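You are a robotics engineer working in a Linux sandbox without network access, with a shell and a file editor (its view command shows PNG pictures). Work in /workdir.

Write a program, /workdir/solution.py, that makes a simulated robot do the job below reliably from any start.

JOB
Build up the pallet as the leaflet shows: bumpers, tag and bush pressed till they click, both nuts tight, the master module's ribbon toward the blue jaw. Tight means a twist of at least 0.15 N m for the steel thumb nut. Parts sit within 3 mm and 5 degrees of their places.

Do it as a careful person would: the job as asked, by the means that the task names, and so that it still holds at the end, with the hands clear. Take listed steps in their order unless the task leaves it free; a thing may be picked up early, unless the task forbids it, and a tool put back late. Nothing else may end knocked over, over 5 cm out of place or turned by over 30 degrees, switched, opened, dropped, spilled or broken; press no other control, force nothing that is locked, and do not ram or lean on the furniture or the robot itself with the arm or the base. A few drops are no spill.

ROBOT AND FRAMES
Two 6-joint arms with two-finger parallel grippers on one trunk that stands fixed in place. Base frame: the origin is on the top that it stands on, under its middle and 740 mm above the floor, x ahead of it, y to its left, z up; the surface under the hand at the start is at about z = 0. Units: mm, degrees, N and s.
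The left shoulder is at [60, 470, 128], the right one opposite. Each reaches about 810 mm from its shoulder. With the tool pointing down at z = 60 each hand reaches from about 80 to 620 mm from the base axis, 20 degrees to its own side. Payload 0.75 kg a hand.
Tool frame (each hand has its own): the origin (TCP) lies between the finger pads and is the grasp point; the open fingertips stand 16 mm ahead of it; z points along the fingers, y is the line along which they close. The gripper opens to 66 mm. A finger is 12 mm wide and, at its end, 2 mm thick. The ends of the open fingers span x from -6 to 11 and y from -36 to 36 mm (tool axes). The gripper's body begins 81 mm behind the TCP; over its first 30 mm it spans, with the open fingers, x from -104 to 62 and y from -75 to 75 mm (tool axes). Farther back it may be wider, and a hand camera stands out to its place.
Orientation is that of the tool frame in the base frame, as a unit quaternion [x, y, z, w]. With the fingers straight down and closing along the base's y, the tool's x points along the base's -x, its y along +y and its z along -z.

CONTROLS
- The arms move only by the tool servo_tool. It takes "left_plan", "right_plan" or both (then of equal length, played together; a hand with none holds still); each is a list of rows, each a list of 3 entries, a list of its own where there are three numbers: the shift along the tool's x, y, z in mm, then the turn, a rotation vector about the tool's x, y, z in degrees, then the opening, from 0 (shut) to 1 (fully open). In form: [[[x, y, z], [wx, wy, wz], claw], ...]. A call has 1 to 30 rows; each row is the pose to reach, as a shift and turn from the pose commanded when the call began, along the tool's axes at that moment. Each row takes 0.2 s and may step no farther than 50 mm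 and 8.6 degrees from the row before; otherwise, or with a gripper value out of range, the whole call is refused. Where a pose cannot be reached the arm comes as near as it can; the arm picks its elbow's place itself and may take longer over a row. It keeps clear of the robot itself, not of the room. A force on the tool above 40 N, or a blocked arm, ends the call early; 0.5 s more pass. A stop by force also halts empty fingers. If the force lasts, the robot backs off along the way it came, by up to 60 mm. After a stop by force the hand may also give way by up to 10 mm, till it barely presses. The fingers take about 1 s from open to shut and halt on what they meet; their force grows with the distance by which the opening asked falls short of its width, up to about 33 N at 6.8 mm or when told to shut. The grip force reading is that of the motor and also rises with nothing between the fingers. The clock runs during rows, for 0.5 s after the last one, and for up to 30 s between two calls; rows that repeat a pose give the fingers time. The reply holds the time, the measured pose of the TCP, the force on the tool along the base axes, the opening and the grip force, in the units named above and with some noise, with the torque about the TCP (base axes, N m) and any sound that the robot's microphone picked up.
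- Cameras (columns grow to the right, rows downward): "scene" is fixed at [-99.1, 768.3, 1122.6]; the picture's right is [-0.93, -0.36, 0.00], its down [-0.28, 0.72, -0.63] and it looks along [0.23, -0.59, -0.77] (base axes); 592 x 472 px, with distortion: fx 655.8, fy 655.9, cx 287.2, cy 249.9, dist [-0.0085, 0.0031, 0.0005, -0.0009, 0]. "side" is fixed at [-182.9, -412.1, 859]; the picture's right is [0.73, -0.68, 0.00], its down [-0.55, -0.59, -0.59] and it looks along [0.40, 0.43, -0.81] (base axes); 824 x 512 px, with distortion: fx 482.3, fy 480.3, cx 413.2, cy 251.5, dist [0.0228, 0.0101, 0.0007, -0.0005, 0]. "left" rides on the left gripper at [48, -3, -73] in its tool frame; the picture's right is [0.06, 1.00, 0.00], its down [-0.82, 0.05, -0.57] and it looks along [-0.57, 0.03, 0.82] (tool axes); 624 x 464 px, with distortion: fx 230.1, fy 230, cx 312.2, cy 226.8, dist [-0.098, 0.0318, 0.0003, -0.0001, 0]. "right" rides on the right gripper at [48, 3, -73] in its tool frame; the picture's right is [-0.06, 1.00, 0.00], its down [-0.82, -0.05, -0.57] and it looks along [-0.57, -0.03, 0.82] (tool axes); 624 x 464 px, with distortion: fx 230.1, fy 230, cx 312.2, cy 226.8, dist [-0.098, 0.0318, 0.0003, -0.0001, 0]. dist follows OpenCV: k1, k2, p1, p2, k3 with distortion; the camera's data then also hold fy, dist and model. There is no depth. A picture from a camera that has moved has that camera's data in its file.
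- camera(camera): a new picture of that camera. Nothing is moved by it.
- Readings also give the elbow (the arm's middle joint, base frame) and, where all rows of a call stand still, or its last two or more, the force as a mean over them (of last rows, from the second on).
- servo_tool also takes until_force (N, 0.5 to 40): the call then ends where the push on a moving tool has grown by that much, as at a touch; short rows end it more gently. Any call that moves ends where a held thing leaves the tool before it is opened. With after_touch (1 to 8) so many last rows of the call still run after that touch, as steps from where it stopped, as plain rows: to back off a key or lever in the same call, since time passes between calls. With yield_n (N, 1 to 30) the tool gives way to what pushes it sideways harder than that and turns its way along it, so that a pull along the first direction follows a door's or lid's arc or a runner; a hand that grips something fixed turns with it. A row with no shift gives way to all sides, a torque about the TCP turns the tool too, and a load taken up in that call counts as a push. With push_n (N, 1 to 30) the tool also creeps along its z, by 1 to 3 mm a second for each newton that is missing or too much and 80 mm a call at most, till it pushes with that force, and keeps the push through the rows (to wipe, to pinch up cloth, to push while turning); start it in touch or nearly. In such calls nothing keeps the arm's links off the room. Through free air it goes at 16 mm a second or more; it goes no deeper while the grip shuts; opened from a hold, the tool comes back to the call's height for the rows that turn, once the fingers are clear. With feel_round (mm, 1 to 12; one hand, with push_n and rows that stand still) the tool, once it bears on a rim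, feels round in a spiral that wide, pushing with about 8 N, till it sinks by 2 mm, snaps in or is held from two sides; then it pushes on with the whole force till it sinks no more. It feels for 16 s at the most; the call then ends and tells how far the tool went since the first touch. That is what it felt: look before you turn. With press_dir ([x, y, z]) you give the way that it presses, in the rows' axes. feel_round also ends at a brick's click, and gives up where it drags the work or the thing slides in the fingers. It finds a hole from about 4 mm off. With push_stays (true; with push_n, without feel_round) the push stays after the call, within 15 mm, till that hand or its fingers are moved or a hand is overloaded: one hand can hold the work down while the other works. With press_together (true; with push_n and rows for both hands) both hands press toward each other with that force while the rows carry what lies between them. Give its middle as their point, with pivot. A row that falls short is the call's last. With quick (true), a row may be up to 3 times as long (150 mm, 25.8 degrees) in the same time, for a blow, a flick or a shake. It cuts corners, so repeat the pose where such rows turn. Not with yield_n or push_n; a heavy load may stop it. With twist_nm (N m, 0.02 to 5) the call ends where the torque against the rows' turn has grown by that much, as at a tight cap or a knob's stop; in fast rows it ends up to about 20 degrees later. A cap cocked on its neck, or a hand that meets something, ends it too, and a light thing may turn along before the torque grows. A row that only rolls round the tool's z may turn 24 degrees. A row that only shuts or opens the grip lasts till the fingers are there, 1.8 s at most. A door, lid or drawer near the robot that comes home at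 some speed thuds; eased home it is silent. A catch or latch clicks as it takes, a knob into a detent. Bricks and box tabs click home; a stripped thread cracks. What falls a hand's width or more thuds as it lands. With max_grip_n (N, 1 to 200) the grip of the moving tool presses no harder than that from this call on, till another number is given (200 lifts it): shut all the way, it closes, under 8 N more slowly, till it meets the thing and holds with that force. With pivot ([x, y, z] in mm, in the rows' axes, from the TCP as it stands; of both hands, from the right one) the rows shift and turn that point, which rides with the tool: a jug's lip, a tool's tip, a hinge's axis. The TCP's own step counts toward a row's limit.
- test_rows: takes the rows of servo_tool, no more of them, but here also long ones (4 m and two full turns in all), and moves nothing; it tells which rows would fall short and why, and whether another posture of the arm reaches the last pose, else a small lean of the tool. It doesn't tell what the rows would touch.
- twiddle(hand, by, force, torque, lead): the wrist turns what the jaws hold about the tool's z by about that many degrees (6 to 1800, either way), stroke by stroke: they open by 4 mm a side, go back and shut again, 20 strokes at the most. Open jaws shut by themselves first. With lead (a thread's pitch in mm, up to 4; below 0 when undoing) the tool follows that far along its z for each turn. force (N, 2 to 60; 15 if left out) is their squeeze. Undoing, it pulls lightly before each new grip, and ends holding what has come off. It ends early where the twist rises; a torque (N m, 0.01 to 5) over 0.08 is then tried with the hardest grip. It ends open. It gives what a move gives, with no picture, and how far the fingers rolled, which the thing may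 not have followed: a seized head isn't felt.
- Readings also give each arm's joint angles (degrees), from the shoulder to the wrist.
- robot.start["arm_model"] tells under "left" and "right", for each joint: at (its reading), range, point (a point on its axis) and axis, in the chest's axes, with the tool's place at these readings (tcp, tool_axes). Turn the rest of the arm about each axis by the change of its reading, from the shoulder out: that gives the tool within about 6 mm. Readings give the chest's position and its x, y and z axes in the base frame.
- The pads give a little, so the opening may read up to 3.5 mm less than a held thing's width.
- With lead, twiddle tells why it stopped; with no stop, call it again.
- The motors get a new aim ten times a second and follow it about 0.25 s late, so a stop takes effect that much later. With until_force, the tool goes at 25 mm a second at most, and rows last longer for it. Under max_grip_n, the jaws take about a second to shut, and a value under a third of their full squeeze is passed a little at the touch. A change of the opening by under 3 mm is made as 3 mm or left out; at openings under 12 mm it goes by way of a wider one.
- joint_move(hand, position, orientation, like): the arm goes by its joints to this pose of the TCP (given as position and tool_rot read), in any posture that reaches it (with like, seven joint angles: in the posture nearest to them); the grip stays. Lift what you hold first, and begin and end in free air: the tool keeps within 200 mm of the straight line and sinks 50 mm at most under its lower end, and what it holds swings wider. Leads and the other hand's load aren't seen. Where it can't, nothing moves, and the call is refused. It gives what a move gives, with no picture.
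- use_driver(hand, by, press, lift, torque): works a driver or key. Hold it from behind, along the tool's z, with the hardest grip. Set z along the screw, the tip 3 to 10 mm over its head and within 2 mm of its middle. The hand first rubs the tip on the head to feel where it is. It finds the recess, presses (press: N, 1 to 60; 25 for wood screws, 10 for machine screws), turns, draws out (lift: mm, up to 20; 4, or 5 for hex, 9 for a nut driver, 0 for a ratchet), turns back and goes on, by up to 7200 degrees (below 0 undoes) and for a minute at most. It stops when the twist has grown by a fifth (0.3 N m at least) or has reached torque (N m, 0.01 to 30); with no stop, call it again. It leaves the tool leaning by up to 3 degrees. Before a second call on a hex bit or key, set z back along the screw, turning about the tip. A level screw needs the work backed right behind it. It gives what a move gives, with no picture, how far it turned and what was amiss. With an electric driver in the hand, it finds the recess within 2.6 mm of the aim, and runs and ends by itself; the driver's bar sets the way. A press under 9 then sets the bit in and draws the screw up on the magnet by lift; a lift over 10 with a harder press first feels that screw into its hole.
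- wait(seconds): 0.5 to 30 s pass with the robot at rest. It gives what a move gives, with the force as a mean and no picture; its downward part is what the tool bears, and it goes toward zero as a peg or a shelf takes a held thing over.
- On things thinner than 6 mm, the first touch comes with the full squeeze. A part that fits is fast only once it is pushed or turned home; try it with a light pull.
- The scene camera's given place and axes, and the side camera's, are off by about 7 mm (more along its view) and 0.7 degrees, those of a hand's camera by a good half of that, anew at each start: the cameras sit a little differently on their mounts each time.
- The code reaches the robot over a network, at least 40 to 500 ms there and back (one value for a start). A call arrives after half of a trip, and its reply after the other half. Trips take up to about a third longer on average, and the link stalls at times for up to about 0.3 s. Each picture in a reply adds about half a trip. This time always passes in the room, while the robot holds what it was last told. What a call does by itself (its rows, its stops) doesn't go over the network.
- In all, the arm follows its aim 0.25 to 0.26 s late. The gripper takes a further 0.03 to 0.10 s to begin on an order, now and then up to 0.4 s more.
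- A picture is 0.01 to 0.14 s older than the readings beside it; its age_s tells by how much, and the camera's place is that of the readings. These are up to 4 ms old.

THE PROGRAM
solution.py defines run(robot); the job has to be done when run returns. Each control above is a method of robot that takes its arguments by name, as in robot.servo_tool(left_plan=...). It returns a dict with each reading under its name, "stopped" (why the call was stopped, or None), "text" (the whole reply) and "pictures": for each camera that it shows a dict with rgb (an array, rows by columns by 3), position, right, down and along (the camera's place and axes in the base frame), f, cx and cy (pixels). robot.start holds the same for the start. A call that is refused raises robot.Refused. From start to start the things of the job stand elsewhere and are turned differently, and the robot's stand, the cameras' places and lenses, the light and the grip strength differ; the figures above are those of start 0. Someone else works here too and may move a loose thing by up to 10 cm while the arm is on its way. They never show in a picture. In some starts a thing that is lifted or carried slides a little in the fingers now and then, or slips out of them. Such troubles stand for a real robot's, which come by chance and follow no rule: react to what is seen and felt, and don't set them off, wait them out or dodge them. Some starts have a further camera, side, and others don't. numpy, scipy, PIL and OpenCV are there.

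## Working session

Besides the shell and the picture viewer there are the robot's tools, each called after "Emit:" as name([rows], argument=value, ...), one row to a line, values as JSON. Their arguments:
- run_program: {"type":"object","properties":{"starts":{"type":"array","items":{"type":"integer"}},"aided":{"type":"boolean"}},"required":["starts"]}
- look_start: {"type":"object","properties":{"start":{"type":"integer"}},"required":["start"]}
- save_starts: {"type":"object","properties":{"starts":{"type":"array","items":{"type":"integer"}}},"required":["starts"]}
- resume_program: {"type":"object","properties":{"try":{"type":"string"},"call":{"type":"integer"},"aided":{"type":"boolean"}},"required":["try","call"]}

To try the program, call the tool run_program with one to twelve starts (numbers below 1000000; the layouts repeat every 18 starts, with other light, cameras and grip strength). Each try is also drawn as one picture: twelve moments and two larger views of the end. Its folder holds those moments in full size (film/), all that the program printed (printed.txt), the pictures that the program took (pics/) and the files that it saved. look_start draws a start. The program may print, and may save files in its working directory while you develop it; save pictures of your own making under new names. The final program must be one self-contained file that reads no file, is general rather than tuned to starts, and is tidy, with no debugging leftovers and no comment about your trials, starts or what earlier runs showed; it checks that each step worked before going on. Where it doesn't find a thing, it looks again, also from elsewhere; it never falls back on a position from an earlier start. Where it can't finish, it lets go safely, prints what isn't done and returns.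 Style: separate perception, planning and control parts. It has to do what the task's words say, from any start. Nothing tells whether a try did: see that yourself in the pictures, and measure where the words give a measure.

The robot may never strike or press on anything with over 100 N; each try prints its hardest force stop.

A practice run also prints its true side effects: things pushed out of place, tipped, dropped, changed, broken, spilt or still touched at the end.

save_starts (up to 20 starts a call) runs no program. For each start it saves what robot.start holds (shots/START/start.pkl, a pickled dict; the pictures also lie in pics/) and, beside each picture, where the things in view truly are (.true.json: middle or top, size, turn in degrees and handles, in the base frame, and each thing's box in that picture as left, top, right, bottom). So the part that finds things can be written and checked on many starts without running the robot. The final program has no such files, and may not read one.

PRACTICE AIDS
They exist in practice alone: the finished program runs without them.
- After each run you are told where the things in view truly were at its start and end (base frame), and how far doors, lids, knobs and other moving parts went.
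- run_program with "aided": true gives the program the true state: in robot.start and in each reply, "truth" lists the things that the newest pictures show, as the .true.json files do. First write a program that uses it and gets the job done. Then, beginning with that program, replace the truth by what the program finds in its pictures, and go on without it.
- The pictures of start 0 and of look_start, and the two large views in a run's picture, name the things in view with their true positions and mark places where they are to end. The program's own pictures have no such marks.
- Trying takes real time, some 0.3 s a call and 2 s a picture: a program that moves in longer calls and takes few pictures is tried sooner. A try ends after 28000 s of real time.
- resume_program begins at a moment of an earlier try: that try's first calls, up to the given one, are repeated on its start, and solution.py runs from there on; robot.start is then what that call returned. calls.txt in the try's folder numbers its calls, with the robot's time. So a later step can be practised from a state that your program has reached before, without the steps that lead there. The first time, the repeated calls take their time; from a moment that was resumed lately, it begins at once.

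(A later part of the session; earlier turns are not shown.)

```bash
cd /workdir; cat > dev/brief.py <<'E'
import sys,re
out=[]
for l in open(sys.argv[1]):
    l=re.sub(r' +',' ',l.rstrip()).replace('[ ','[').replace(' ]',']')
    if l.startswith(' see'): l=l[:l.rfind('[')]
    if l.startswith((' [',' press',' down')): out[-1]+=' |'+l.replace('press','p')
    else: out.append(l)
print('\n'.join(out))
E
python3 dev/brief.py runs/012_start0/printed.txt | cut -c1-420 | head -150 | awk '/=====.*spacer/{c++} c<2'
```

```text
found pallet 0.9390690412474487 319
left [1.31 0.91 -0.66 -5.94 -1.98 -0.25 -0.22 0.31 -2.43 -2.79 2.48 -0.01 0.09 0.01] [287.85 4.54 -89.5]
found pallet 0.9483274305251507 376
right [-1.67 0.13 -0.01 2.25 2.05 4.13 -0.33 0.01 -1.17 -3.54 0.21 -0.17 0.2 0.3] [275.54 -0.95 -91.12]
===== corner bumper (-66, 66, 14)
 see corner bumper sup 0.64 n 111 [5.21 3.51 0.14 0.03 -0.16 -0.] 
 see corner bumper sup 0.04 n 157 [-0.01 -0.05 -0.14 -0.01 0.01 -0.] 
at grasp [-0.75 -0.29 1.62 0.07 -0.07 -0.51]
closed 0.0 25.8 [-0.5 -0.48 1.9 0.11 -0.12 -0.49]
 see corner bumper sup 0.14 n 43 [2.08 0.45 -0.42 -0.06 5.62 0.02] 
in hand 5.589594465743298 [1.84 0.43 18.]
 see corner bumper sup 0.09 n 52 [-0.52 0.07 -0.03 0.17 -1.06 -0.] 
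 try [-0.52 -0.61] trims [0.82, 1.52, 0.7, 1.1, 1.78] [1.42 0.1 2.03 0.] free 1.1 | [0.49 -0.54 -0.84 0.] 1.3 | [0.42 -0.55 -1.16 0.] 4.1 | [0.42 -0.55 -1.16 0.] 6.2
 see corner bumper sup 0.18 n 64 [1.81 -0.43 -0.31 3.81 -9.87 -0.04] 
 try [-0.15 1.19] trims [1.06, 1.72, 1.49, 1.02, 1.67] [1.09 1.85 -0.38 0.] free 0.8 | [1.16 1.16 -0.77 0.] 1.3 | [0.81 0.58 -1.94 0.] 3.0 | [0.82 0.56 -1.95 0.] 4.4 | [0.82 0.56 -1.95 0.] 8.9
 see corner bumper sup 0.10 n 67 [-0.08 -0.14 0.23 3.15 -0.81 0.01] 
 try [1.16 0.31] trims [3.5, 1.82, 0.65, 0.75, 0.34] [1.36 0.57 -1.17 0.] free 2.4 | [1.26 0.48 -1.27 0.] 2.3 | [1.28 0.49 -1.26 0.] 3.3 | [1.39 0.49 -1.25 0.] 5.5
 see corner bumper sup 0.13 n 47 [2.73 -1.22 0.86 -2.18 -6.17 -0.03] 
TILTED
 try [1.59 0.17] trims [1.03, 0.97, 1.81, 1.14, 0.28] [1.31 0.14 -0.3 0.] free 1.9 | [1.19 0.05 -0.41 0.] 0.9 | [1.19 0.05 -0.41 0.] 3.9 | [1.19 0.05 -0.41 0.] 7.4
 see corner bumper sup 0.03 n 63 [-1.67 1.66 -1.08 -18.81 1.42 0.01] 
TILTED
 try [0.64 -1.47] trims [0.67, 2.56, 1.33, 0.72, 0.51] [0.65 -1.98 -1.75 0.] free 4.2 | [0.65 -1.98 -1.75 0.] 0.7 | [0.65 -1.98 -1.75 0.] 0.2 | [0.65 -1.98 -1.75 0.] 3.0 | [0.65 -2.08 -1.66 0.] 0.2 | [0.61 -2.14 -1.79 0.] 4.2 | [0.61 -2.14 -1.79 0.] 6.4
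 see corner bumper sup 0.14 n 41 [-0.78 -1.36 -1.51 6.68 10.12 0.05] 
 try [1.72 -1.02] trims [2.32, 1.7, 0.38] [1.37 -0.86 0.33 0.] free 1.1 | [1.34 -1.09 0.2 0.] 1.6 | [0.76 -1.52 -2.02 0.] 1.1 | [0.51 -1.57 -3.32 0.] 5.2
 try [-0. -0.] trims [2.75, 1.27, 1.43, 0.75, 0.71] [-1.02 0.03 -0.98 0.] free 1.5 | [-2.18 -1.02 -0.99 0.] -0.2 | [-2.7 -1.32 -2.37 0.] 1.7 | [-2.44 -1.46 -3.18 0.] 4.1 | p [-2.44 -1.46 -3.18 0.] 5.8 [-2.9 5.3 6.] | p [-2.54 -1.44 -3.24 0.] 6.3 [-3.8 6.8 6.2] | p [-2.52 -1.52 -3.24 0.] 9.6 [-3.9 5.4 9.7] | p [-2.49 -1.47 -3.26 0.] 13.7 [-5.4 8.3 13.1] | p [-2.51 -1.48 -3.27 0.] 15.8 [-7. 11.2 14.6] | p [-2.49 -1.47 
 see corner bumper sup 0.10 n 121 [2.95 -0.26 -2.81 0.08 0.38 0.] 
[]
===== corner bumper (-66, -66, 14)
 see corner bumper sup 0.63 n 114 [5.7 2.33 1.45 0.07 -0.7 0.] 
 see corner bumper sup 0.64 n 157 [0.28 -0.15 0.13 -0.17 -0.19 -0.] 
at grasp [-0.31 -1.97 -0.07 0.18 -0.22 -0.26]
closed 22.6 32.8 [0.16 -1.76 0.38 0.14 -0.17 -0.24]
 see corner bumper sup 0.73 n 155 [0.45 0.02 -0.49 -0.03 0.96 0.] 
in hand 0.24498273679434968 [2.83 0.02 19.59]
 see corner bumper sup 0.75 n 156 [0. -0.05 -0.05 0.14 0.02 -0.] 
 try [-0.12 -0.99] trims [0.65, 0.88, 0.77, 1.74, 1.15] [-0.97 -1.01 1.03 0.] free 1.0 | [-0.56 -2.64 0.58 0.] 1.5 | [-0.72 -2.45 0.04 0.] 5.6
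 see corner bumper sup 0.74 n 156 [-0.05 -0.01 0.04 -0.09 -0.05 0.] 
 try [-1.44 -0.42] trims [1.75, 0.22] [-1.26 -0.53 4.21 0.] free 2.1 | [-2.56 -1.2 2.32 0.] -0.9 | [-3.02 -1.33 0.38 0.] 5.0
 see corner bumper sup 0.73 n 156 [-0.02 0.03 0.05 0.14 0.01 -0.] 
 try [1.39 -0.57] trims [1.19, 0.96, 0.89, 1.44, 0.72] [1.95 -0.67 2.59 0.] free 2.0 | [1.68 -0.77 2.47 0.] 0.6 | [0.13 -1.38 -1.13 0.] 0.2 | [0.11 -1.37 -1.24 0.] 1.4 | [0.11 -0.55 -2.36 0.] 3.0 | [0.01 -0.33 -2.53 0.] 4.5
 see corner bumper sup 0.72 n 156 [0.01 -0.03 -0.06 -0.14 0.17 0.] 
 try [0.83 -1.82] trims [0.42] [0.62 -1.46 5.16 0.] free 2.2 | [-0.88 -1.91 1.92 0.] 1.1 | [-0.95 -2.17 -0.11 0.] 1.2 | [-0.8 -1.84 -0.48 0.] 5.1
 see corner bumper sup 0.70 n 156 [-0.03 0.03 0.07 0.14 -0.03 -0.] 
 try [0. 0.] trims [0.59, 1.47, 2.25, 1.51, 1.93] [0.21 -0.59 2.37 0.] free 0.5 | [-0.8 -1.08 1.92 0.] 0.7 | [-1.43 -1.39 -0.32 0.] 3.4 | [-1.4 -1.27 -0.41 0.] 3.9 | [-1.18 -0.9 -0.9 0.] 8.2
 see corner bumper sup 0.74 n 156 [-0.01 -0.04 -0.05 -0.29 0.26 0.] 
 try [0. -0.] trims [1.02, 1.42, 0.29] [-0.29 -0.04 2.25 0.] free 1.2 | [-0.41 -1.34 1.12 0.] 0.7 | [-1.23 -1.74 -0.24 0.] 3.5 | [-1.22 -1.72 -0.22 0.] 7.1
 see corner bumper sup 0.65 n 159 [0.03 0.03 0.7 1. -5.82 0.] 
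 try [0. 0.] trims [1.59, 1.2, 0.39] [-0.36 -0.15 3.06 0.] free 1.2 | [-2.21 -0.71 0.52 0.] 2.4 | [-2.11 -0.72 0.52 0.] 5.6
 see corner bumper sup 0.74 n 156 [-0.2 -0. -0.6 -0.79 6.17 0.] 
 try [-0. -0.] trims [1.36, 1.35, 1.14, 0.93, 1.62] [-0.53 -0.16 1.42 0.] free 1.3 | [-1.14 -0.19 -0.46 0.] 0.3 | [-0.7 -0.31 -1.15 0.] 3.3 | [-0.12 0.13 -2.76 0.] 1.3 | [-0.28 -0.08 -4.05 0.] 1.0 | p [-0.17 0.01 -4.56 0.] 1.8 [1.3 -2.9 3.9] | p [-0.62 -0.15 -7.2 0.] 5.3 [-0.4 1.5 6.2] | p [-0.61 -0.14 -7.32 0.] 7.1 [0.3 -0.2 8.5] | p [-0.56 -0.22 -7.57 0.] 12.9 [-2.1 5.5 12.8] | p [-0.32 -0.11 -8.6 0.] 14.7 [-1.7 4.
 see corner bumper sup 0.76 n 135 [0.25 0.72 0.06 0.23 -0.08 -0.] 
[([209.0, 66.0, 21.0], [14.0, 28.0], 0)]
===== corner bumper (66, 66, 14)
 see corner bumper sup 0.65 n 115 [-5.8 1.89 -0.12 -0.52 0.08 -0.] 
 see corner bumper sup 0.73 n 154 [-0.11 -0.04 -0.12 0.02 -0. -0.] 
at grasp [0.59 0.44 0.32 -0.25 -0. -0.11]
closed 22.9 33.1 [0.68 0.61 1.03 -0.22 0.01 -0.23]
 see corner bumper sup 0.86 n 156 [0.1 -0.03 -0.72 0.37 0.91 -0.] 
in hand 1.0445817434934161 [2.61 -0.04 19.19]
 see corner bumper sup 0.87 n 156 [0.09 0.03 0.02 0.03 -0.16 -0.] 
 try [0. 0.] trims [1.5, 3.25, 0.73, 0.44] [0.44 0.02 -0.03 0.] free 2.1 | [0.15 -1.1 -1.37 0.] -0.7 | [0.17 -1.04 -1.56 0.] 1.0 | [0.16 -1.03 -1.77 0.] 3.4 | [0.06 -0.8 -2.17 0.] 2.7 | [0.16 -0.78 -4.18 0.] -0.6 | p [0.68 -1.17 -7.13 0.] 1.6 [2.5 2.9 4.5] | p [0.68 -1.27 -7.23 0.] 6.2 [-2.5 -3.2 7.4] | p [0.65 -1.23 -7.3 0.] 7.6 [-2.4 -3.5 8.8] | p [0.44 -1.11 -8.4 0.] 9.0 [0.9 0.3 11.2] snap
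 see corner bumper sup 0.68 n 131 [-0.08 -0.92 0.08 -0.06 0.02 -0.] 
[([340.0, -67.0, 21.0], [14.0, 28.0], 0)]
===== corner bumper (66, -66, 14)
 see corner bumper sup 0.62 n 113 [-5.21 2.21 -0.51 -0.32 -0.07 -0.] 
 see corner bumper sup 0.76 n 157 [-0.35 -0.4 -0.23 -0.27 0.04 0.] 
at grasp [-1.25 0.37 -0.31 0.08 -0.02 0.45]
closed 22.6 33.3 [-0.87 0.12 0.25 0.16 0.12 0.45]
 see corner bumper sup 0.71 n 158 [-0.08 0.01 -0.64 0.16 1.2 0.] 
in hand 1.0849088792843105 [4.3 0. 19.9]
 see corner bumper sup 0.79 n 158 [-0.05 0.04 -0.1 -0.08 0.01 -0.] 
 try [0. -0.] trims [0.86, 2.05, 0.86, 0.1] [0.05 0.08 1.77 0.] free 1.2 | [1.4 -0.53 0.21 0.] 0.5 | [1.8 -0.95 -0.96 0.] 2.9 | [1.68 -0.95 -1.05 0.] 4.7
 see corner bumper sup 0.79 n 158 [-0.18 -0.01 -0.84 -0.08 -0.57 -0.] 
 try [-0. -0.] trims [0.78, 2.19, 1.24, 0.63, 0.81] [0.69 -0.04 -0.5 0.] free 2.0 | [0.8 -0.53 -1.28 0.] 0.9 | [0.82 -0.42 -1.5 0.] 4.0 | [0.44 -0.42 -4.04 0.] 0.6 | p [0.49 -0.37 -5.94 0.] -0.1 [1.1 3.7 2.9] | p [0.45 -0.23 -7.04 0.] 5.3 [-0.6 -1.8 6.8] | p [0.45 -0.23 -7.13 0.] 5.5 [-1.1 -1. 7.2] | p [0.36 -0.17 -7.32 0.] 9.8 [-1.1 -2.7 11.1] | p [0.1 -0.11 -8.32 0.] 12.3 [-0.8 -1.9 13.8] snap
 see corner bumper sup 0.74 n 136 [-0.04 0.16 -0.64 0.38 0.09 0.] 
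[([208.0, -66.0, 21.0], [14.0, 28.0], 0)]
===== switch target (26, -58, 12)
[(np.False_, np.float64(133.52752667868722), 0, 180), (np.False_, np.float64(159.666557384934), 180, 0), (np.True_, np.float64(128.33344261506596), 0, 0), (np.True_, np.float64(154.47247332131272), 180, 180)]
 see switch target sup 0.92 n 75 [-3.24 1.46 -2.12 -0.1 -0.22 -0.47] 
 see switch target sup 0.88 n 107 [-0.18 -0.03 0.1 -0.24 -0.18 -0.23] 
at grasp [0.36 -0.91 -0.94 0.26 -0.12 -0.01]
closed 13.0 33.0 [0.59 -0.27 -0.59 0.03 -0.02 -0.1]
 see switch target sup 0.80 n 85 [0.26 0.2 -0.47 0.5 -0.19 0.1] 
right pallet support 0.63 n 509 surprise 2.3 [-0.66 -0.47 -0.22 -0.23 0.05 -0.]
in hand 0.6040218467969346 [2.55 0.2 20.06]
 see switch target sup 0.82 n 86 [0.05 -0.1 0.09 -0.08 0.17 -0.02] 
right pallet support 0.66 n 512 surprise 1.6 [-0.24 -0.17 0.03 -0.22 0.08 -0.01]
 try [-0.31 0.95] trims [0.98, 2.22, 1.52, 1.53, 0.53] [-1.04 0.77 -0.4 -0.06] free 1.2 | [0.77 0.23 -1.18 -0.12] 0.9 | [0.26 0.15 -1.6 -0.11] 1.5 | [0.56 0.13 -2.68 -0.13] 0.4 | [0.47 -0.17 -3.27 -0.12] 1.2
 try [-1.33 0.69] trims [0.2] [-1.14 0.64 3.19 -0.03] free 2.4 | [0.14 0.07 -0.52 0.01] -0.7 | [0.24 0.07 -1.3 0.01] 0.4 | [0.4 -0.63 -4.16 0.11] -0.2
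 try [1.48 0.27] trims [0.61, 1.36, 1.48, 1.3, 1.29] [0.88 0.18 -0.75 0.16] free 2.8 | [0.98 -1.14 -0.8 0.11] 0.0 | [0.87 -1.27 -0.89 0.09] 0.9 | [0.76 -1.36 -0.98 0.1] 3.5 | [0.58 -0.93 -1.5 -0.01] 0.6 | [1.51 -1.47 -7.18 0.12] -0.4
 try [1.42 1.41] trims [4.01, 0.97, 0.9, 2.82, 2.0] [1.96 -0.4 -4.46 -0.06] free 1.2 | [2. -0.43 -4.44 -0.14] -0.2
 try [-0. -0.] trims [1.38, 0.42] [0.4 -0.14 0.38 0.28] free 1.0 | [2.1 -0.7 -0.97 0.08] 1.4 | [2.11 -0.7 -1.07 0.08] 2.4 | [1.99 -0.78 -1.39 0.14] 4.0 | [2.04 -1.37 -4.31 0.11] 1.6 | p [2.62 -1.5 -7.55 0.14] 0.3 [1.6 3.1 2.1] | p [2.52 -1.59 -8.84 0.17] 3.2 [1.6 6.1 5.6] | p [2.52 -1.59 -8.94 0.17] 6.7 [0.1 1.8 8.1]
right pallet support 0.63 n 593 surprise 6.6 [-2.4 -0.71 -0.28 0.02 0.05 0.57]
 see switch target sup 0.87 n 82 [1.61 -0.83 -1.15 0.11 0.78 -0.53] 
[([215.0, -29.0, 20.0], [14.0, 26.0], 0)]
===== data tag (-26, -58, 12)
 see data tag sup 0.93 n 122 [3.41 1.3 -2.65 0.11 0.02 0.] 
 see data tag sup 0.87 n 175 [0.09 -0.27 -0.36 0.05 0.2 0.] 
at grasp [-0.77 -1.34 -1.35 0.2 -0.15 -0.27]
closed 22.6 32.4 [-0.04 -1.92 -1.05 0.13 -0.07 0.05]
 see data tag sup 0.84 n 171 [-0.29 0.14 0.29 0.4 0.05 0.] 
left pallet support 0.56 n 458 surprise 6.5 [0.68 -2.8 0.42 -0.11 -0.11 0.16]
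in hand 0.7674921786190464 [3.76 0.14 22.25]
 see data tag sup 0.82 n 175 [-0.22 -0.26 0.1 -0.21 -0.12 -0.] 
left pallet support 0.53 n 472 surprise 4.9 [0.14 -2.01 0.73 -0.27 0.05 0.07]
 try [-0.59 -0.81] trims [0.93, 1.15, 1.31, 0.8, 0.94] [-0.12 -1.14 0.56 0.] free 3.1 | [-0.12 -1.14 0.56 0.] 2.3 | [-0.12 -1.14 0.56 0.] 3.1 | [-0.69 -1.31 0.55 0.] 5.4
 see data tag sup 0.83 n 171 [0.06 -0.01 -0.11 -0.02 -0.15 -0.] 
left pallet support 0.56 n 460 surprise 4.8 [0.4 -1.96 0.79 -0.16 -0.03 0.14]
 try [-1.11 -1.01] trims [0.89, 0.49, 1.36, 1.12, 0.88] [-0.2 -1. 0.69 0.] free 1.4 | [-0.31 -1.01 0.68 0.] 3.7 | [-0.29 -1.1 0.58 0.] 6.6
 see data tag sup 0.84 n 171 [-0.06 -0.03 0.02 -0.07 0.01 -0.] 
left pallet support 0.56 n 460 surprise 4.7 [0.36 -2.05 0.45 0.01 -0.02 0.16]
 try [-1.12 0.99] trims [1.55, 1.05, 1.21, 0.52, 0.95] [-1.03 0.37 0.52 0.] free 1.6 | [-1.71 0.37 0.5 0.] 1.8 | [-1.71 0.37 0.5 0.] 7.1
 see data tag sup 0.81 n 173 [-0.03 -0.05 0.06 0. -0.06 -0.] 
left pallet support 0.57 n 450 surprise 4.9 [0.24 -2.05 0.71 -0.08 0.06 0.18]
 try [2. -0.] trims [0.4] [2.3 -0.26 2.81 0.] free 1.4 | [3.17 -0.64 1.14 0.] 0.7 | [3.2 -0.86 0.55 0.] 6.9
 see data tag sup 0.82 n 174 [-0.1 -0.09 0. -0.02 0.05 -0.] 
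left pallet support 0.57 n 456 surprise 4.8 [0.07 -1.91 0.72 -0.26 0.04 0.18]
 try [0. -0.] trims [0.63, 1.58, 1.73, 0.19] [-0.19 -0.04 2.09 0.] free 1.7 | [-0.77 -1.18 1.43 0.] 0.3 | [-1.13 -1. 0.53 0.] 9.3
 see data tag sup 0.83 n 174 [-0.04 -0.15 -0.07 -0.04 -0.04 -0.] 
left pallet support 0.56 n 468 surprise 4.3 [0.26 -1.85 0.38 -0.14 0.05 0.07]
 try [-0. -0.] trims [0.92, 3.08, 0.61, 1.44, 1.52] [0.11 0.26 1.84 0.] free 1.1 | [-0.01 0.26 1.75 0.] 0.3 | [-0.31 0.03 0.51 0.] 6.0
 see data tag sup 0.84 n 175 [-0.07 -0.23 -0.11 -0.14 -0.1 -0.] 
left pallet support 0.56 n 459 surprise 3.5 [0.26 -1.47 0.53 -0.01 -0.05 0.13]
 try [-0. -0.] trims [0.46, 2.43, 1.16, 0.72, 0.89] [-0.01 -0.48 0.2 0.] free 1.7 | [-0.1 -0.56 0.27 0.] -0.3 | [-0.13 -0.65 0.27 0.] 2.6 | [-0.06 -0.66 0.19 0.] 6.2
 see data tag sup 0.81 n 179 [-0.16 -0.25 -0.1 0.09 0.07 -0.] 
left pallet support 0.55 n 466 surprise 3.2 [0.26 -1.36 0.37 -0.05 -0.02 0.08]
 try [-0. -0.] trims [1.1, 1.09, 0.89, 1.38, 1.98] [1.37 0.66 0.36 0.] free 1.4 | [1.3 0.49 0.36 0.] -0.7 | [0.65 -0.79 -0.89 0.] 0.5 | [0.83 -1.12 -2.09 0.] 1.8 | [0.79 -1.13 -2.18 0.] 4.0 | [0.78 -1.14 -2.23 0.] 7.3
 see data tag sup 0.80 n 183 [-0.16 -0.28 -0.18 0.24 -0.07 0.] 
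left pallet support 0.55 n 483 surprise 2.1 [0.77 -0.43 0.27 -0.02 0.09 -0.04] | down [-3.98 -2.42 0.42 0.] 11.4 | p [-3.98 -2.42 0.42 0.] 11.0 [1.2 -1. 12.7] | p [-3.87 -2.4 0.44 0.] 13.5 [-0.6 2.5 14.3] | p [-3.77 -2.32 0.25 0.] 18.7 [1.3 -1.1 20.5] | p [-3.73 -2.29 0.16 0.] 19.4 [0.1 -0.2 20.9] | p [-3.62 -2.32 0.16 0.] 20.6 [-1.5 6.3 20.5] | p [-3.54 -2.21 -0.02 0.] 23.1 [-3.6 11.8 21.6] | p [-3.4 -2.3 -0.32 0.] 
left pallet support 0.52 n 521 surprise 2.4 [0.18 -0.46 -0.23 -0.28 0.17 -0.02]
 see data tag sup 0.61 n 146 [-1.31 -1.65 2.15 -2.26 3.01 0.] 
[([214.0, 26.0, 23.0], [13.0, 33.0], 14)]
===== sleeve bush (0, 58, 12)
 see sleeve bush sup 0.72 n 97 [-1.94 1.18 -2.17 -0.28 -0.04 -0.] 
 see sleeve bush sup 0.65 n 144 [0.07 0.06 0.72 0.54 -0.4 0.] 
at grasp [0.93 -1. -0.37 0.22 -0. 0.13]
closed 20.5 33.4 [0.84 -1.53 -0.19 0.24 0.02 0.03]
 see sleeve bush sup 0.65 n 126 [0.14 -0.17 -3.88 -0.84 -1.88 0.] 
right pallet support 0.44 n 436 surprise 4.5 [-0.53 0.96 -0.59 0.43 -0.24 0.3]
in hand 2.3606364122344834 [2.38 -0.14 25.57]
 see sleeve bush sup 0.68 n 124 [0.15 0.03 -0.58 0.29 1.62 0.] 
right pallet support 0.44 n 322 surprise 2.8 [-0.75 0.78 0.3 -0.02 -0.08 0.22]
 try [-0.77 0.64] trims [2.16, 1.51, 1.54, 1.44, 1.34] [-0.24 0.06 -2.69 0.] free 9.1 | [-0.29 0.04 -2.68 0.] -1.4 | [-0.29 0.04 -2.68 0.] -1.7 | [-0.29 0.04 -2.68 0.] 0.0 | [-0.33 0.06 -2.79 0.] -0.2 | [-0.36 0.01 -2.68 0.] -1.5 | [-0.36 0.01 -2.68 0.] 1.4
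 see sleeve bush sup 0.65 n 125 [0.14 -0.09 -0.16 -0.59 -1.31 0.] 
right pallet support 0.43 n 422 surprise 4.1 [-0.38 0.31 -0.55 0.36 -0.26 0.39]
 try [0.99 1.13] trims [1.03, 3.3, 1.31, 1.47, 1.25] [-0.02 0.47 7.02 0.] free 0.7 | [0.35 0.05 5.96 0.] 1.4 | [0.99 -0.07 5.18 0.] 0.7 | [2.95 -1.19 0.31 0.] 1.5 | [2.72 -1.02 0.3 0.] 8.1
 see sleeve bush sup 0.68 n 124 [-0.01 0.1 0.06 0.47 -0.02 -0.] 
right pallet support 0.45 n 422 surprise 3.7 [-0.21 0.3 -0.72 0.34 -0.17 0.38]
 try [-0.25 -1.48] trims [1.73, 1.15, 1.21, 1.21, 1.14] [0.32 -0.55 -1.32 0.] free -0.4 | [0.32 -0.67 -1.32 0.] 1.7 | [0.37 -0.62 -1.33 0.] 3.7 | [0.03 -0.63 -1.64 0.] 6.2
```

```bash
cd /workdir; ls; ls src dev runs; wc -l src/* dev/*.py; cat dev/build.sh
```

```text
dev
pics
runs
shots
solution.py
src
start0
dev:
arm_fit.py
ba.py
ba0.pkl
ba0.py
base0.py
brief.py
build.sh
common.py
exp10.py
exp12.py
exp7.py
exp8.py
exp9.py
finger_fit.py
kin0.py
load.py
mounts.pkl
pallet_fit.py
palposes.pkl
parts_fit.py
parts_left.pkl
parts_right.pkl
show.py

runs:
002_start3
003_start0
004_start0
005_start0
005_start1
006_start0
006_start1
007_start0
008_start0
009_start0
010_start0
010_start5
011_start0
011_start5
012_start0

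src:
10_geometry.py
20_models.py
25_parts.py
30_edges.py
40_calibration.py
60_arm.py
  256 src/10_geometry.py
   41 src/20_models.py
   55 src/25_parts.py
  168 src/30_edges.py
  103 src/40_calibration.py
  173 src/60_arm.py
   31 dev/arm_fit.py
   37 dev/ba.py
   52 dev/ba0.py
   37 dev/base0.py
    8 dev/brief.py
   78 dev/common.py
   12 dev/exp10.py
   76 dev/exp12.py
   27 dev/exp7.py
   45 dev/exp8.py
   18 dev/exp9.py
   38 dev/finger_fit.py
   23 dev/kin0.py
   13 dev/load.py
   72 dev/pallet_fit.py
   59 dev/parts_fit.py
   28 dev/show.py
 1450 total
#!/bin/bash
# build.sh main_file : solution.py = sources + given main
cd /workdir; cat src/[0-8]*.py $@ > solution.py; python3 -c "import ast;ast.parse(open('solution.py').read())"
```

```bash
cd /workdir; cat src/10_geometry.py src/20_models.py src/25_parts.py
```

```text
import cv2
import numpy as np
from scipy.spatial import ConvexHull
from scipy.spatial.transform import Rotation

# ======================================================================================
# Geometry. A pose is a 4 x 4 matrix, a twist is (shift in mm, turn in degrees).
# ======================================================================================

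RAD = np.pi / 180


def pose(position=(0, 0, 0), rotation=None):
    T = np.eye(4)
    T[:3, 3] = position
    if rotation is not None:
        T[:3, :3] = rotation
    return T


def turn(vector):
    return cv2.Rodrigues(np.asarray(vector, float) * RAD)[0]


def turn_vector(rotation):
    return Rotation.from_matrix(rotation).as_rotvec(degrees=True)


def flat_pose(x, y, z=0.0, yaw=0.0):
    return pose((x, y, z), turn((0, 0, yaw)))


def inverse(T):
    return pose(-T[:3, :3].T @ T[:3, 3], T[:3, :3].T)


def carry(T, points):
    return np.asarray(points, float) @ T[:3, :3].T + T[:3, 3]


def nudged(T, twist):
    """The pose shifted along and turned about its own axes."""
    return T @ pose(twist[:3], turn(twist[3:]))


def twist_between(A, B):
    """The twist in A's axes that takes A to B."""
    D = inverse(A) @ B
    return np.r_[D[:3, 3], turn_vector(D[:3, :3])]


def cross_matrix(v):
    return np.array([[0, -v[2], v[1]], [v[2], 0, -v[0]], [-v[1], v[0], 0]])


def twist_map(T):
    """Takes a twist in T's own axes to the same motion in the axes that T is given in."""
    R = T[:3, :3]
    return np.block([[R, cross_matrix(T[:3, 3]) @ R * RAD], [np.zeros((3, 3)), R]])


def yaw_of(T):
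    return np.arctan2(T[1, 0] - T[0, 1], T[0, 0] + T[1, 1]) / RAD


def tilt_of(T):
    return np.arccos(np.clip(T[2, 2], -1, 1)) / RAD


def wrap(angle, period=360.0):
    return (angle + period / 2) % period - period / 2


def norm(v):
    return float(np.linalg.norm(v))


class Shape:
    """A rigid thing: the edges that a camera can see of it and the solids that hide things."""

    def __init__(self):
        self.lines, self.circles, self.flanks = [], [], []
        self.drums, self.hulls = [], []

    def line(self, a, b):
        self.lines.append((np.array(a, float), np.array(b, float)))
        return self

    def circle(self, x, y, z, radius):
        self.circles.append((x, y, z, radius))
        return self

    def rectangle(self, x, y, z, length, width):
        corners = [(x + i * length / 2, y + j * width / 2, z)
                   for i, j in ((-1, -1), (1, -1), (1, 1), (-1, 1))]
        for k in range(4):
            self.line(corners[k], corners[(k + 1) % 4])
        return self

    def hull(self, points):
        self.hulls.append(np.unique(ConvexHull(points).equations.round(6), axis=0))
        return self

    def drum(self, x, y, bottom, top, radius, edges="top side foot"):
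        self.drums.append((x, y, bottom, top, radius))
        if "top" in edges:
            self.circle(x, y, top, radius)
        if "foot" in edges:
            self.circle(x, y, bottom, radius)
        if "side" in edges:
            self.flanks.append((x, y, bottom, top, radius))
        return self

    def block(self, x, y, bottom, top, length, width, edges="top side foot"):
        plan = [(x + i * length / 2, y + j * width / 2) for i in (-1, 1) for j in (-1, 1)]
        self.hull([(a, b, z) for a, b in plan for z in (bottom, top)])
        if "top" in edges:
            self.rectangle(x, y, top, length, width)
        if "foot" in edges:
            self.rectangle(x, y, bottom, length, width)
        if "side" in edges:
            for a, b in plan:
                self.line((a, b, bottom), (a, b, top))
        return self

    def add(self, other, placed):
        """Takes in another shape that stands upright at the given pose."""
        def moved(x, y):
            return tuple(carry(placed, (x, y, 0))[:2])
        lift, back = placed[2, 3], inverse(placed)
        self.lines += [(carry(placed, a), carry(placed, b)) for a, b in other.lines]
        self.circles += [(*moved(x, y), z + lift, r) for x, y, z, r in other.circles]
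        for own, theirs in ((self.flanks, other.flanks), (self.drums, other.drums)):
            own += [(*moved(x, y), low + lift, high + lift, r) for x, y, low, high, r in theirs]
        self.hulls += [planes @ back for planes in other.hulls]
        return self

    def edge_points(self, eye, pitch):
        """Points on the edges, `pitch` radians apart as seen from `eye`, with their tangents
        and the number of their edge."""
        lines = list(self.lines)
        for x, y, bottom, top, radius in self.flanks:
            reach = np.hypot(eye[0] - x, eye[1] - y)
            if reach > 1.2 * radius:
                bearing, spread = np.arctan2(eye[1] - y, eye[0] - x), np.arccos(radius / reach)
                for angle in (bearing - spread, bearing + spread):
                    a, b = x + radius * np.cos(angle), y + radius * np.sin(angle)
                    lines.append((np.array([a, b, bottom]), np.array([a, b, top])))
        points, tangents = [], []
        for a, b in lines:
            sight = (a + b) / 2 - eye
            count = int(norm(np.cross(b - a, sight)) / (sight @ sight) / pitch)
            share = np.arange(1, count) / max(count, 1)
            points.append(a + share[:, None] * (b - a))
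            tangents.append(np.tile((b - a) / norm(b - a), (len(share), 1)))
        for x, y, z, radius in self.circles:
            count = max(8, int(2 * np.pi * radius / norm(eye - (x, y, z)) / pitch))
            angle = np.arange(count) * 2 * np.pi / count
            spokes = np.c_[np.cos(angle), np.sin(angle), np.zeros(count)]
            points.append(spokes * radius + (x, y, z))
            tangents.append(np.cross((0, 0, 1), spokes))
        numbers = np.repeat(np.arange(len(points)), [len(p) for p in points])
        return np.vstack(points), np.vstack(tangents), numbers

    def hides(self, points, eye, margin):
        """Whether the solids, grown by `margin`, lie between each point and the eye."""
        ray = eye - points
        ray = np.where(np.abs(ray) < 1e-9, 1e-9, ray)
        hidden = np.zeros(len(points), bool)
        for x, y, bottom, top, radius in self.drums:
            offset = points[:, :2] - (x, y)
            a, b = (ray[:, :2] ** 2).sum(1), (offset * ray[:, :2]).sum(1)
            square = b * b - a * ((offset ** 2).sum(1) - (radius + margin) ** 2)
            root = np.sqrt(np.maximum(square, 0))
            ends = (np.array([[bottom - margin], [top + margin]]) - points[:, 2]) / ray[:, 2]
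            enter = np.maximum.reduce([(-b - root) / a, ends.min(0), np.zeros(len(a))])
            leave = np.minimum.reduce([(-b + root) / a, ends.max(0), np.ones(len(a))])
            hidden |= enter < leave
        for planes in self.hulls:
            rate = ray @ planes[:, :3].T
            rate = np.where(np.abs(rate) < 1e-9, 1e-9, rate)
            meet = (margin - planes[:, 3] - points @ planes[:, :3].T) / rate
            enter = np.where(rate < 0, meet, 0).max(1).clip(0, None)
            leave = np.where(rate > 0, meet, 1).min(1).clip(None, 1)
            hidden |= enter < leave
        return hidden

    def clearance(self, points):
        """About how far each point lies outside the solids."""
        gap = np.full(len(points), np.inf)
        for x, y, bottom, top, radius in self.drums:
            sideways = np.hypot(points[:, 0] - x, points[:, 1] - y) - radius
            gap = np.minimum(gap, np.maximum.reduce([sideways, points[:, 2] - top,
                                                     bottom - points[:, 2]]))
        for planes in self.hulls:
            gap = np.minimum(gap, (points @ planes[:, :3].T + planes[:, 3]).max(1))
        return gap


class Chain:
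    """The six moving joints of an arm."""

    JOINTS = [0, 1, 3, 4, 5, 6]
    REACH = 599.0       # from the shoulder to the wrist, with the elbow still a little bent

    def __init__(self, model, chest):
        self.rest = np.array(model["at"], float)[self.JOINTS]
        self.limits = np.array(model["range"], float)[self.JOINTS]
        self.points = np.array(model["point"], float)[self.JOINTS] + chest
        axes = np.array(model["axis"], float)[self.JOINTS]
        self.axes = axes / np.linalg.norm(axes, axis=1, keepdims=True)
        self.tool = pose(np.array(model["tcp"]) + chest,
                         Rotation.from_matrix(np.array(model["tool_axes"]).T).as_matrix())
        self.shoulder = self.points[1]
        self.wrist = carry(inverse(self.tool), self.points[4])

    def forward(self, angles):
        """The tool's pose, and its twist in base axes for a degree of each joint."""
        R, shift = np.eye(3), np.zeros(3)
        axes, points = np.empty((6, 3)), np.empty((6, 3))
        for k in range(6):
            axes[k], points[k] = R @ self.axes[k], R @ self.points[k] + shift
            R = R @ turn(self.axes[k] * (angles[k] - self.rest[k]))
            shift = points[k] - R @ self.points[k]
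        T = pose(shift, R) @ self.tool
        return T, np.vstack([np.cross(axes, T[:3, 3] - points).T * RAD, axes.T])

    def place(self, angles):
        return self.forward(angles)[0]

    def slack(self, goal):
        """How much farther out the goal could lie."""
        offset = carry(goal, self.wrist) - self.shoulder
        return np.sqrt(max(self.REACH ** 2 - offset[2] ** 2, 0)) - norm(offset[:2])

    def solve(self, goal, angles):
        """The joint angles near the given ones that reach the goal, or come near it."""
        outward = turn((0, 0, self.heading(carry(goal, self.wrist))))[:, 0]
        goal = pose(outward * min(self.slack(goal), 0)) @ goal
        angles = np.array(angles, float)
        for _ in range(60):
            T, J = self.forward(angles)
            miss = np.r_[goal[:3, 3] - T[:3, 3], turn_vector(goal[:3, :3] @ T[:3, :3].T)]
            step = np.linalg.solve(J.T @ J + 1e-4 * np.eye(6), J.T @ miss)
            size = np.abs(step).max()
            angles += step * min(1.0, 15 / max(size, 1e-9))
            angles[2] = max(angles[2], 20.0)
            if size < 1e-3:
                break
        return angles

    def heading(self, position):
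        return np.arctan2(position[1] - self.shoulder[1], position[0] - self.shoulder[0]) / RAD

    def span(self, position):
        return norm(np.asarray(position)[:2] - self.shoulder[:2])


# ======================================================================================
# What is known beforehand: the gripper, the pallet and the parts (mm)
# ======================================================================================

DOWN = pose(rotation=np.diag([-1.0, 1.0, -1.0]))
FULL_OPENING = 66.0
TIP_Z = 16.0        # the fingertips along the tool's z
TIP_X = 3.4         # the middle of their ends along the tool's x


def gripper_shape(opening):
    shape = Shape()
    for side in (1, -1):
        def at(x, y, z):
            return x, side * (opening / 2 + y), z
        shape.line(at(8.35, 2.02, 16), at(15.55, 17.79, -20))
        shape.line(at(8.35, -0.08, 16), at(-1.44, -0.08, 16))
        shape.line(at(-1.44, -0.08, 16), at(-21.62, 5.6, -39))
        shape.hull([at(x, y, 16) for x in (8.35, -1.44) for y in (0, 2)]
                   + [at(x, y, -45) for x in (20.5, -23.8) for y in (6.2, 28.7)])
        shape.hull([at(x, y, -31) for x in (18.5, -20) for y in (4.8, 24)]
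                   + [at(x, y, z) for x in (26.5, -35) for y in (6, 42) for z in (-38, -100)])
    return shape


DECK = 12.0         # the pallet's top


def pallet_shape():
    shape = Shape().block(0, 0, 0, DECK - 0.8, 159.6, 159.6)
    for i in (1, -1):
        for j in (1, -1):
            shape.drum(66 * i, 66 * j, DECK, 20, 4, "").circle(66 * i, 66 * j, 21, 2.9)
        shape.drum(58 * i, 0, DECK, 41, 3, "").drum(58 * i, 0, 41, 46.5, 3, "side")
        shape.circle(58 * i, 0, 47.3, 2.7)
    for x in (17, 35):
        shape.drum(x, -58, DECK, 19.5, 2, "").circle(x, -58, 21, 1.15)
    shape.drum(-26, -58, DECK, 15.9, 15.3, "top").drum(0, 58, DECK, 15.9, 14.35, "top")
    return shape.circle(-70, -38, DECK + 0.1, 4.5)


def insert_shape():
    shape = Shape().block(0, 0, 0, 9.8, 44, 32, "foot").rectangle(0, 0, 13.5, 44, 32)
    for i in (1, -1):
        shape.block(20 * i, 0, 0, 13.3, 4, 32, "").block(0, 14 * i, 0, 13.3, 44, 4, "")
        shape.circle(10 * i, 0, 9.8, 2.5)
        for j in (1, -1):
            shape.line((22 * i, 16 * j, 0), (22 * i, 16 * j, 13.5))
    return shape


def plate_shape():
    shape = Shape().block(0, 0, 0, 8, 142, 54).circle(-62, -19, 8, 4.4)
    for x, y in ((-21.75, 0), (-1.75, 0), (19.25, 9), (19.25, -9)):
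        shape.drum(x, y, 8, 17, 2, "")
    return shape.circle(58, 0, 8, 3.5).circle(-58, 0, 8, 3.5)


def module_shape():
    shape = Shape().block(0, 0, 0, 2.6, 33.8, 21.8, "foot").block(0, 0, 2.6, 11, 32, 20)
    shape.drum(3.8, 0, 11, 15, 8, "").drum(3.8, 0, 15, 26.3, 4.8, "top")
    shape.block(11, 0, 11, 25, 7, 4, "").block(-10.5, 4.5, 11, 12, 11, 9, "")
    return shape.rectangle(-10, -5, 11, 10, 8)


class Kind:
    """A kind of part. `period` is the turn after which it looks the same (0: it is round).
    `grips` lists the hand's yaws in its axes with the widths between the fingers there, and
    `hold` is the height of the fingertips above its foot."""

    def __init__(self, name, shape, height, period, grips, hold):
        self.name, self.shape, self.height = name, shape, height
        self.period, self.grips, self.hold = period, grips, hold


BUMPER = Kind("corner bumper", Shape().drum(0, 0, 0, 12.9, 11.9, "side foot").circle(0, 0, 12.9, 11.9)
              .drum(0, 0, 12.9, 14, 11, "top"), 14, 0, {0: 24}, 3.5)
TARGET = Kind("switch target", Shape().block(0, 0, 0, 11.9, 30, 14).circle(9, 0, 11.9, 2.5)
              .circle(-9, 0, 11.9, 2.5), 12, 180, {0: 14, 180: 14}, 3)
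TAG = Kind("data tag", Shape().drum(0, 0, 0, 12, 11.9).circle(0, 0, 13, 8.1)
           .circle(0, 0, 13, 6.3), 13, 0, {0: 24}, 5.5)
BUSH = Kind("sleeve bush", Shape().drum(0, 0, 0, 14, 10.85).circle(0, 0, 14, 9.1), 14, 0,
            {0: 22}, 5.5)
PILLAR = Kind("spacer pillar", Shape().drum(0, 0, 0, 20, 8.9).circle(0, 0, 20, 3.3), 20, 0,
              {0: 18}, 5)
PLATE = Kind("nest plate", plate_shape(), 17, 360, {0: 54, 180: 54}, 1.5)
NUT = Kind("steel thumb nut", Shape().drum(0, 0, 4.5, 15, 12.3).circle(0, 0, 15, 3.1), 15, 0,
           {0: 26}, 4)
JAW = Kind("jaw block", Shape().block(0, 0, 0, 20.8, 15, 30).circle(0, 9, 20.8, 2.5)
           .circle(0, -9, 20.8, 2.5), 21, 180, {0: 30, 180: 30}, 6)
INSERT = Kind("nest insert", insert_shape(), 14, 180, {0: 32, 180: 32}, 3)
MODULE = Kind("master module", module_shape(), 27, 360, {0: 20, 180: 20}, 5.5)
SLEEVE = Kind("lens sleeve", Shape().drum(0, 0, 0, 22.5, 7.35), 23, 0, {0: 15}, 13)
KINDS = (BUMPER, TARGET, TAG, BUSH, PILLAR, PLATE, NUT, JAW, INSERT, MODULE, SLEEVE)
```

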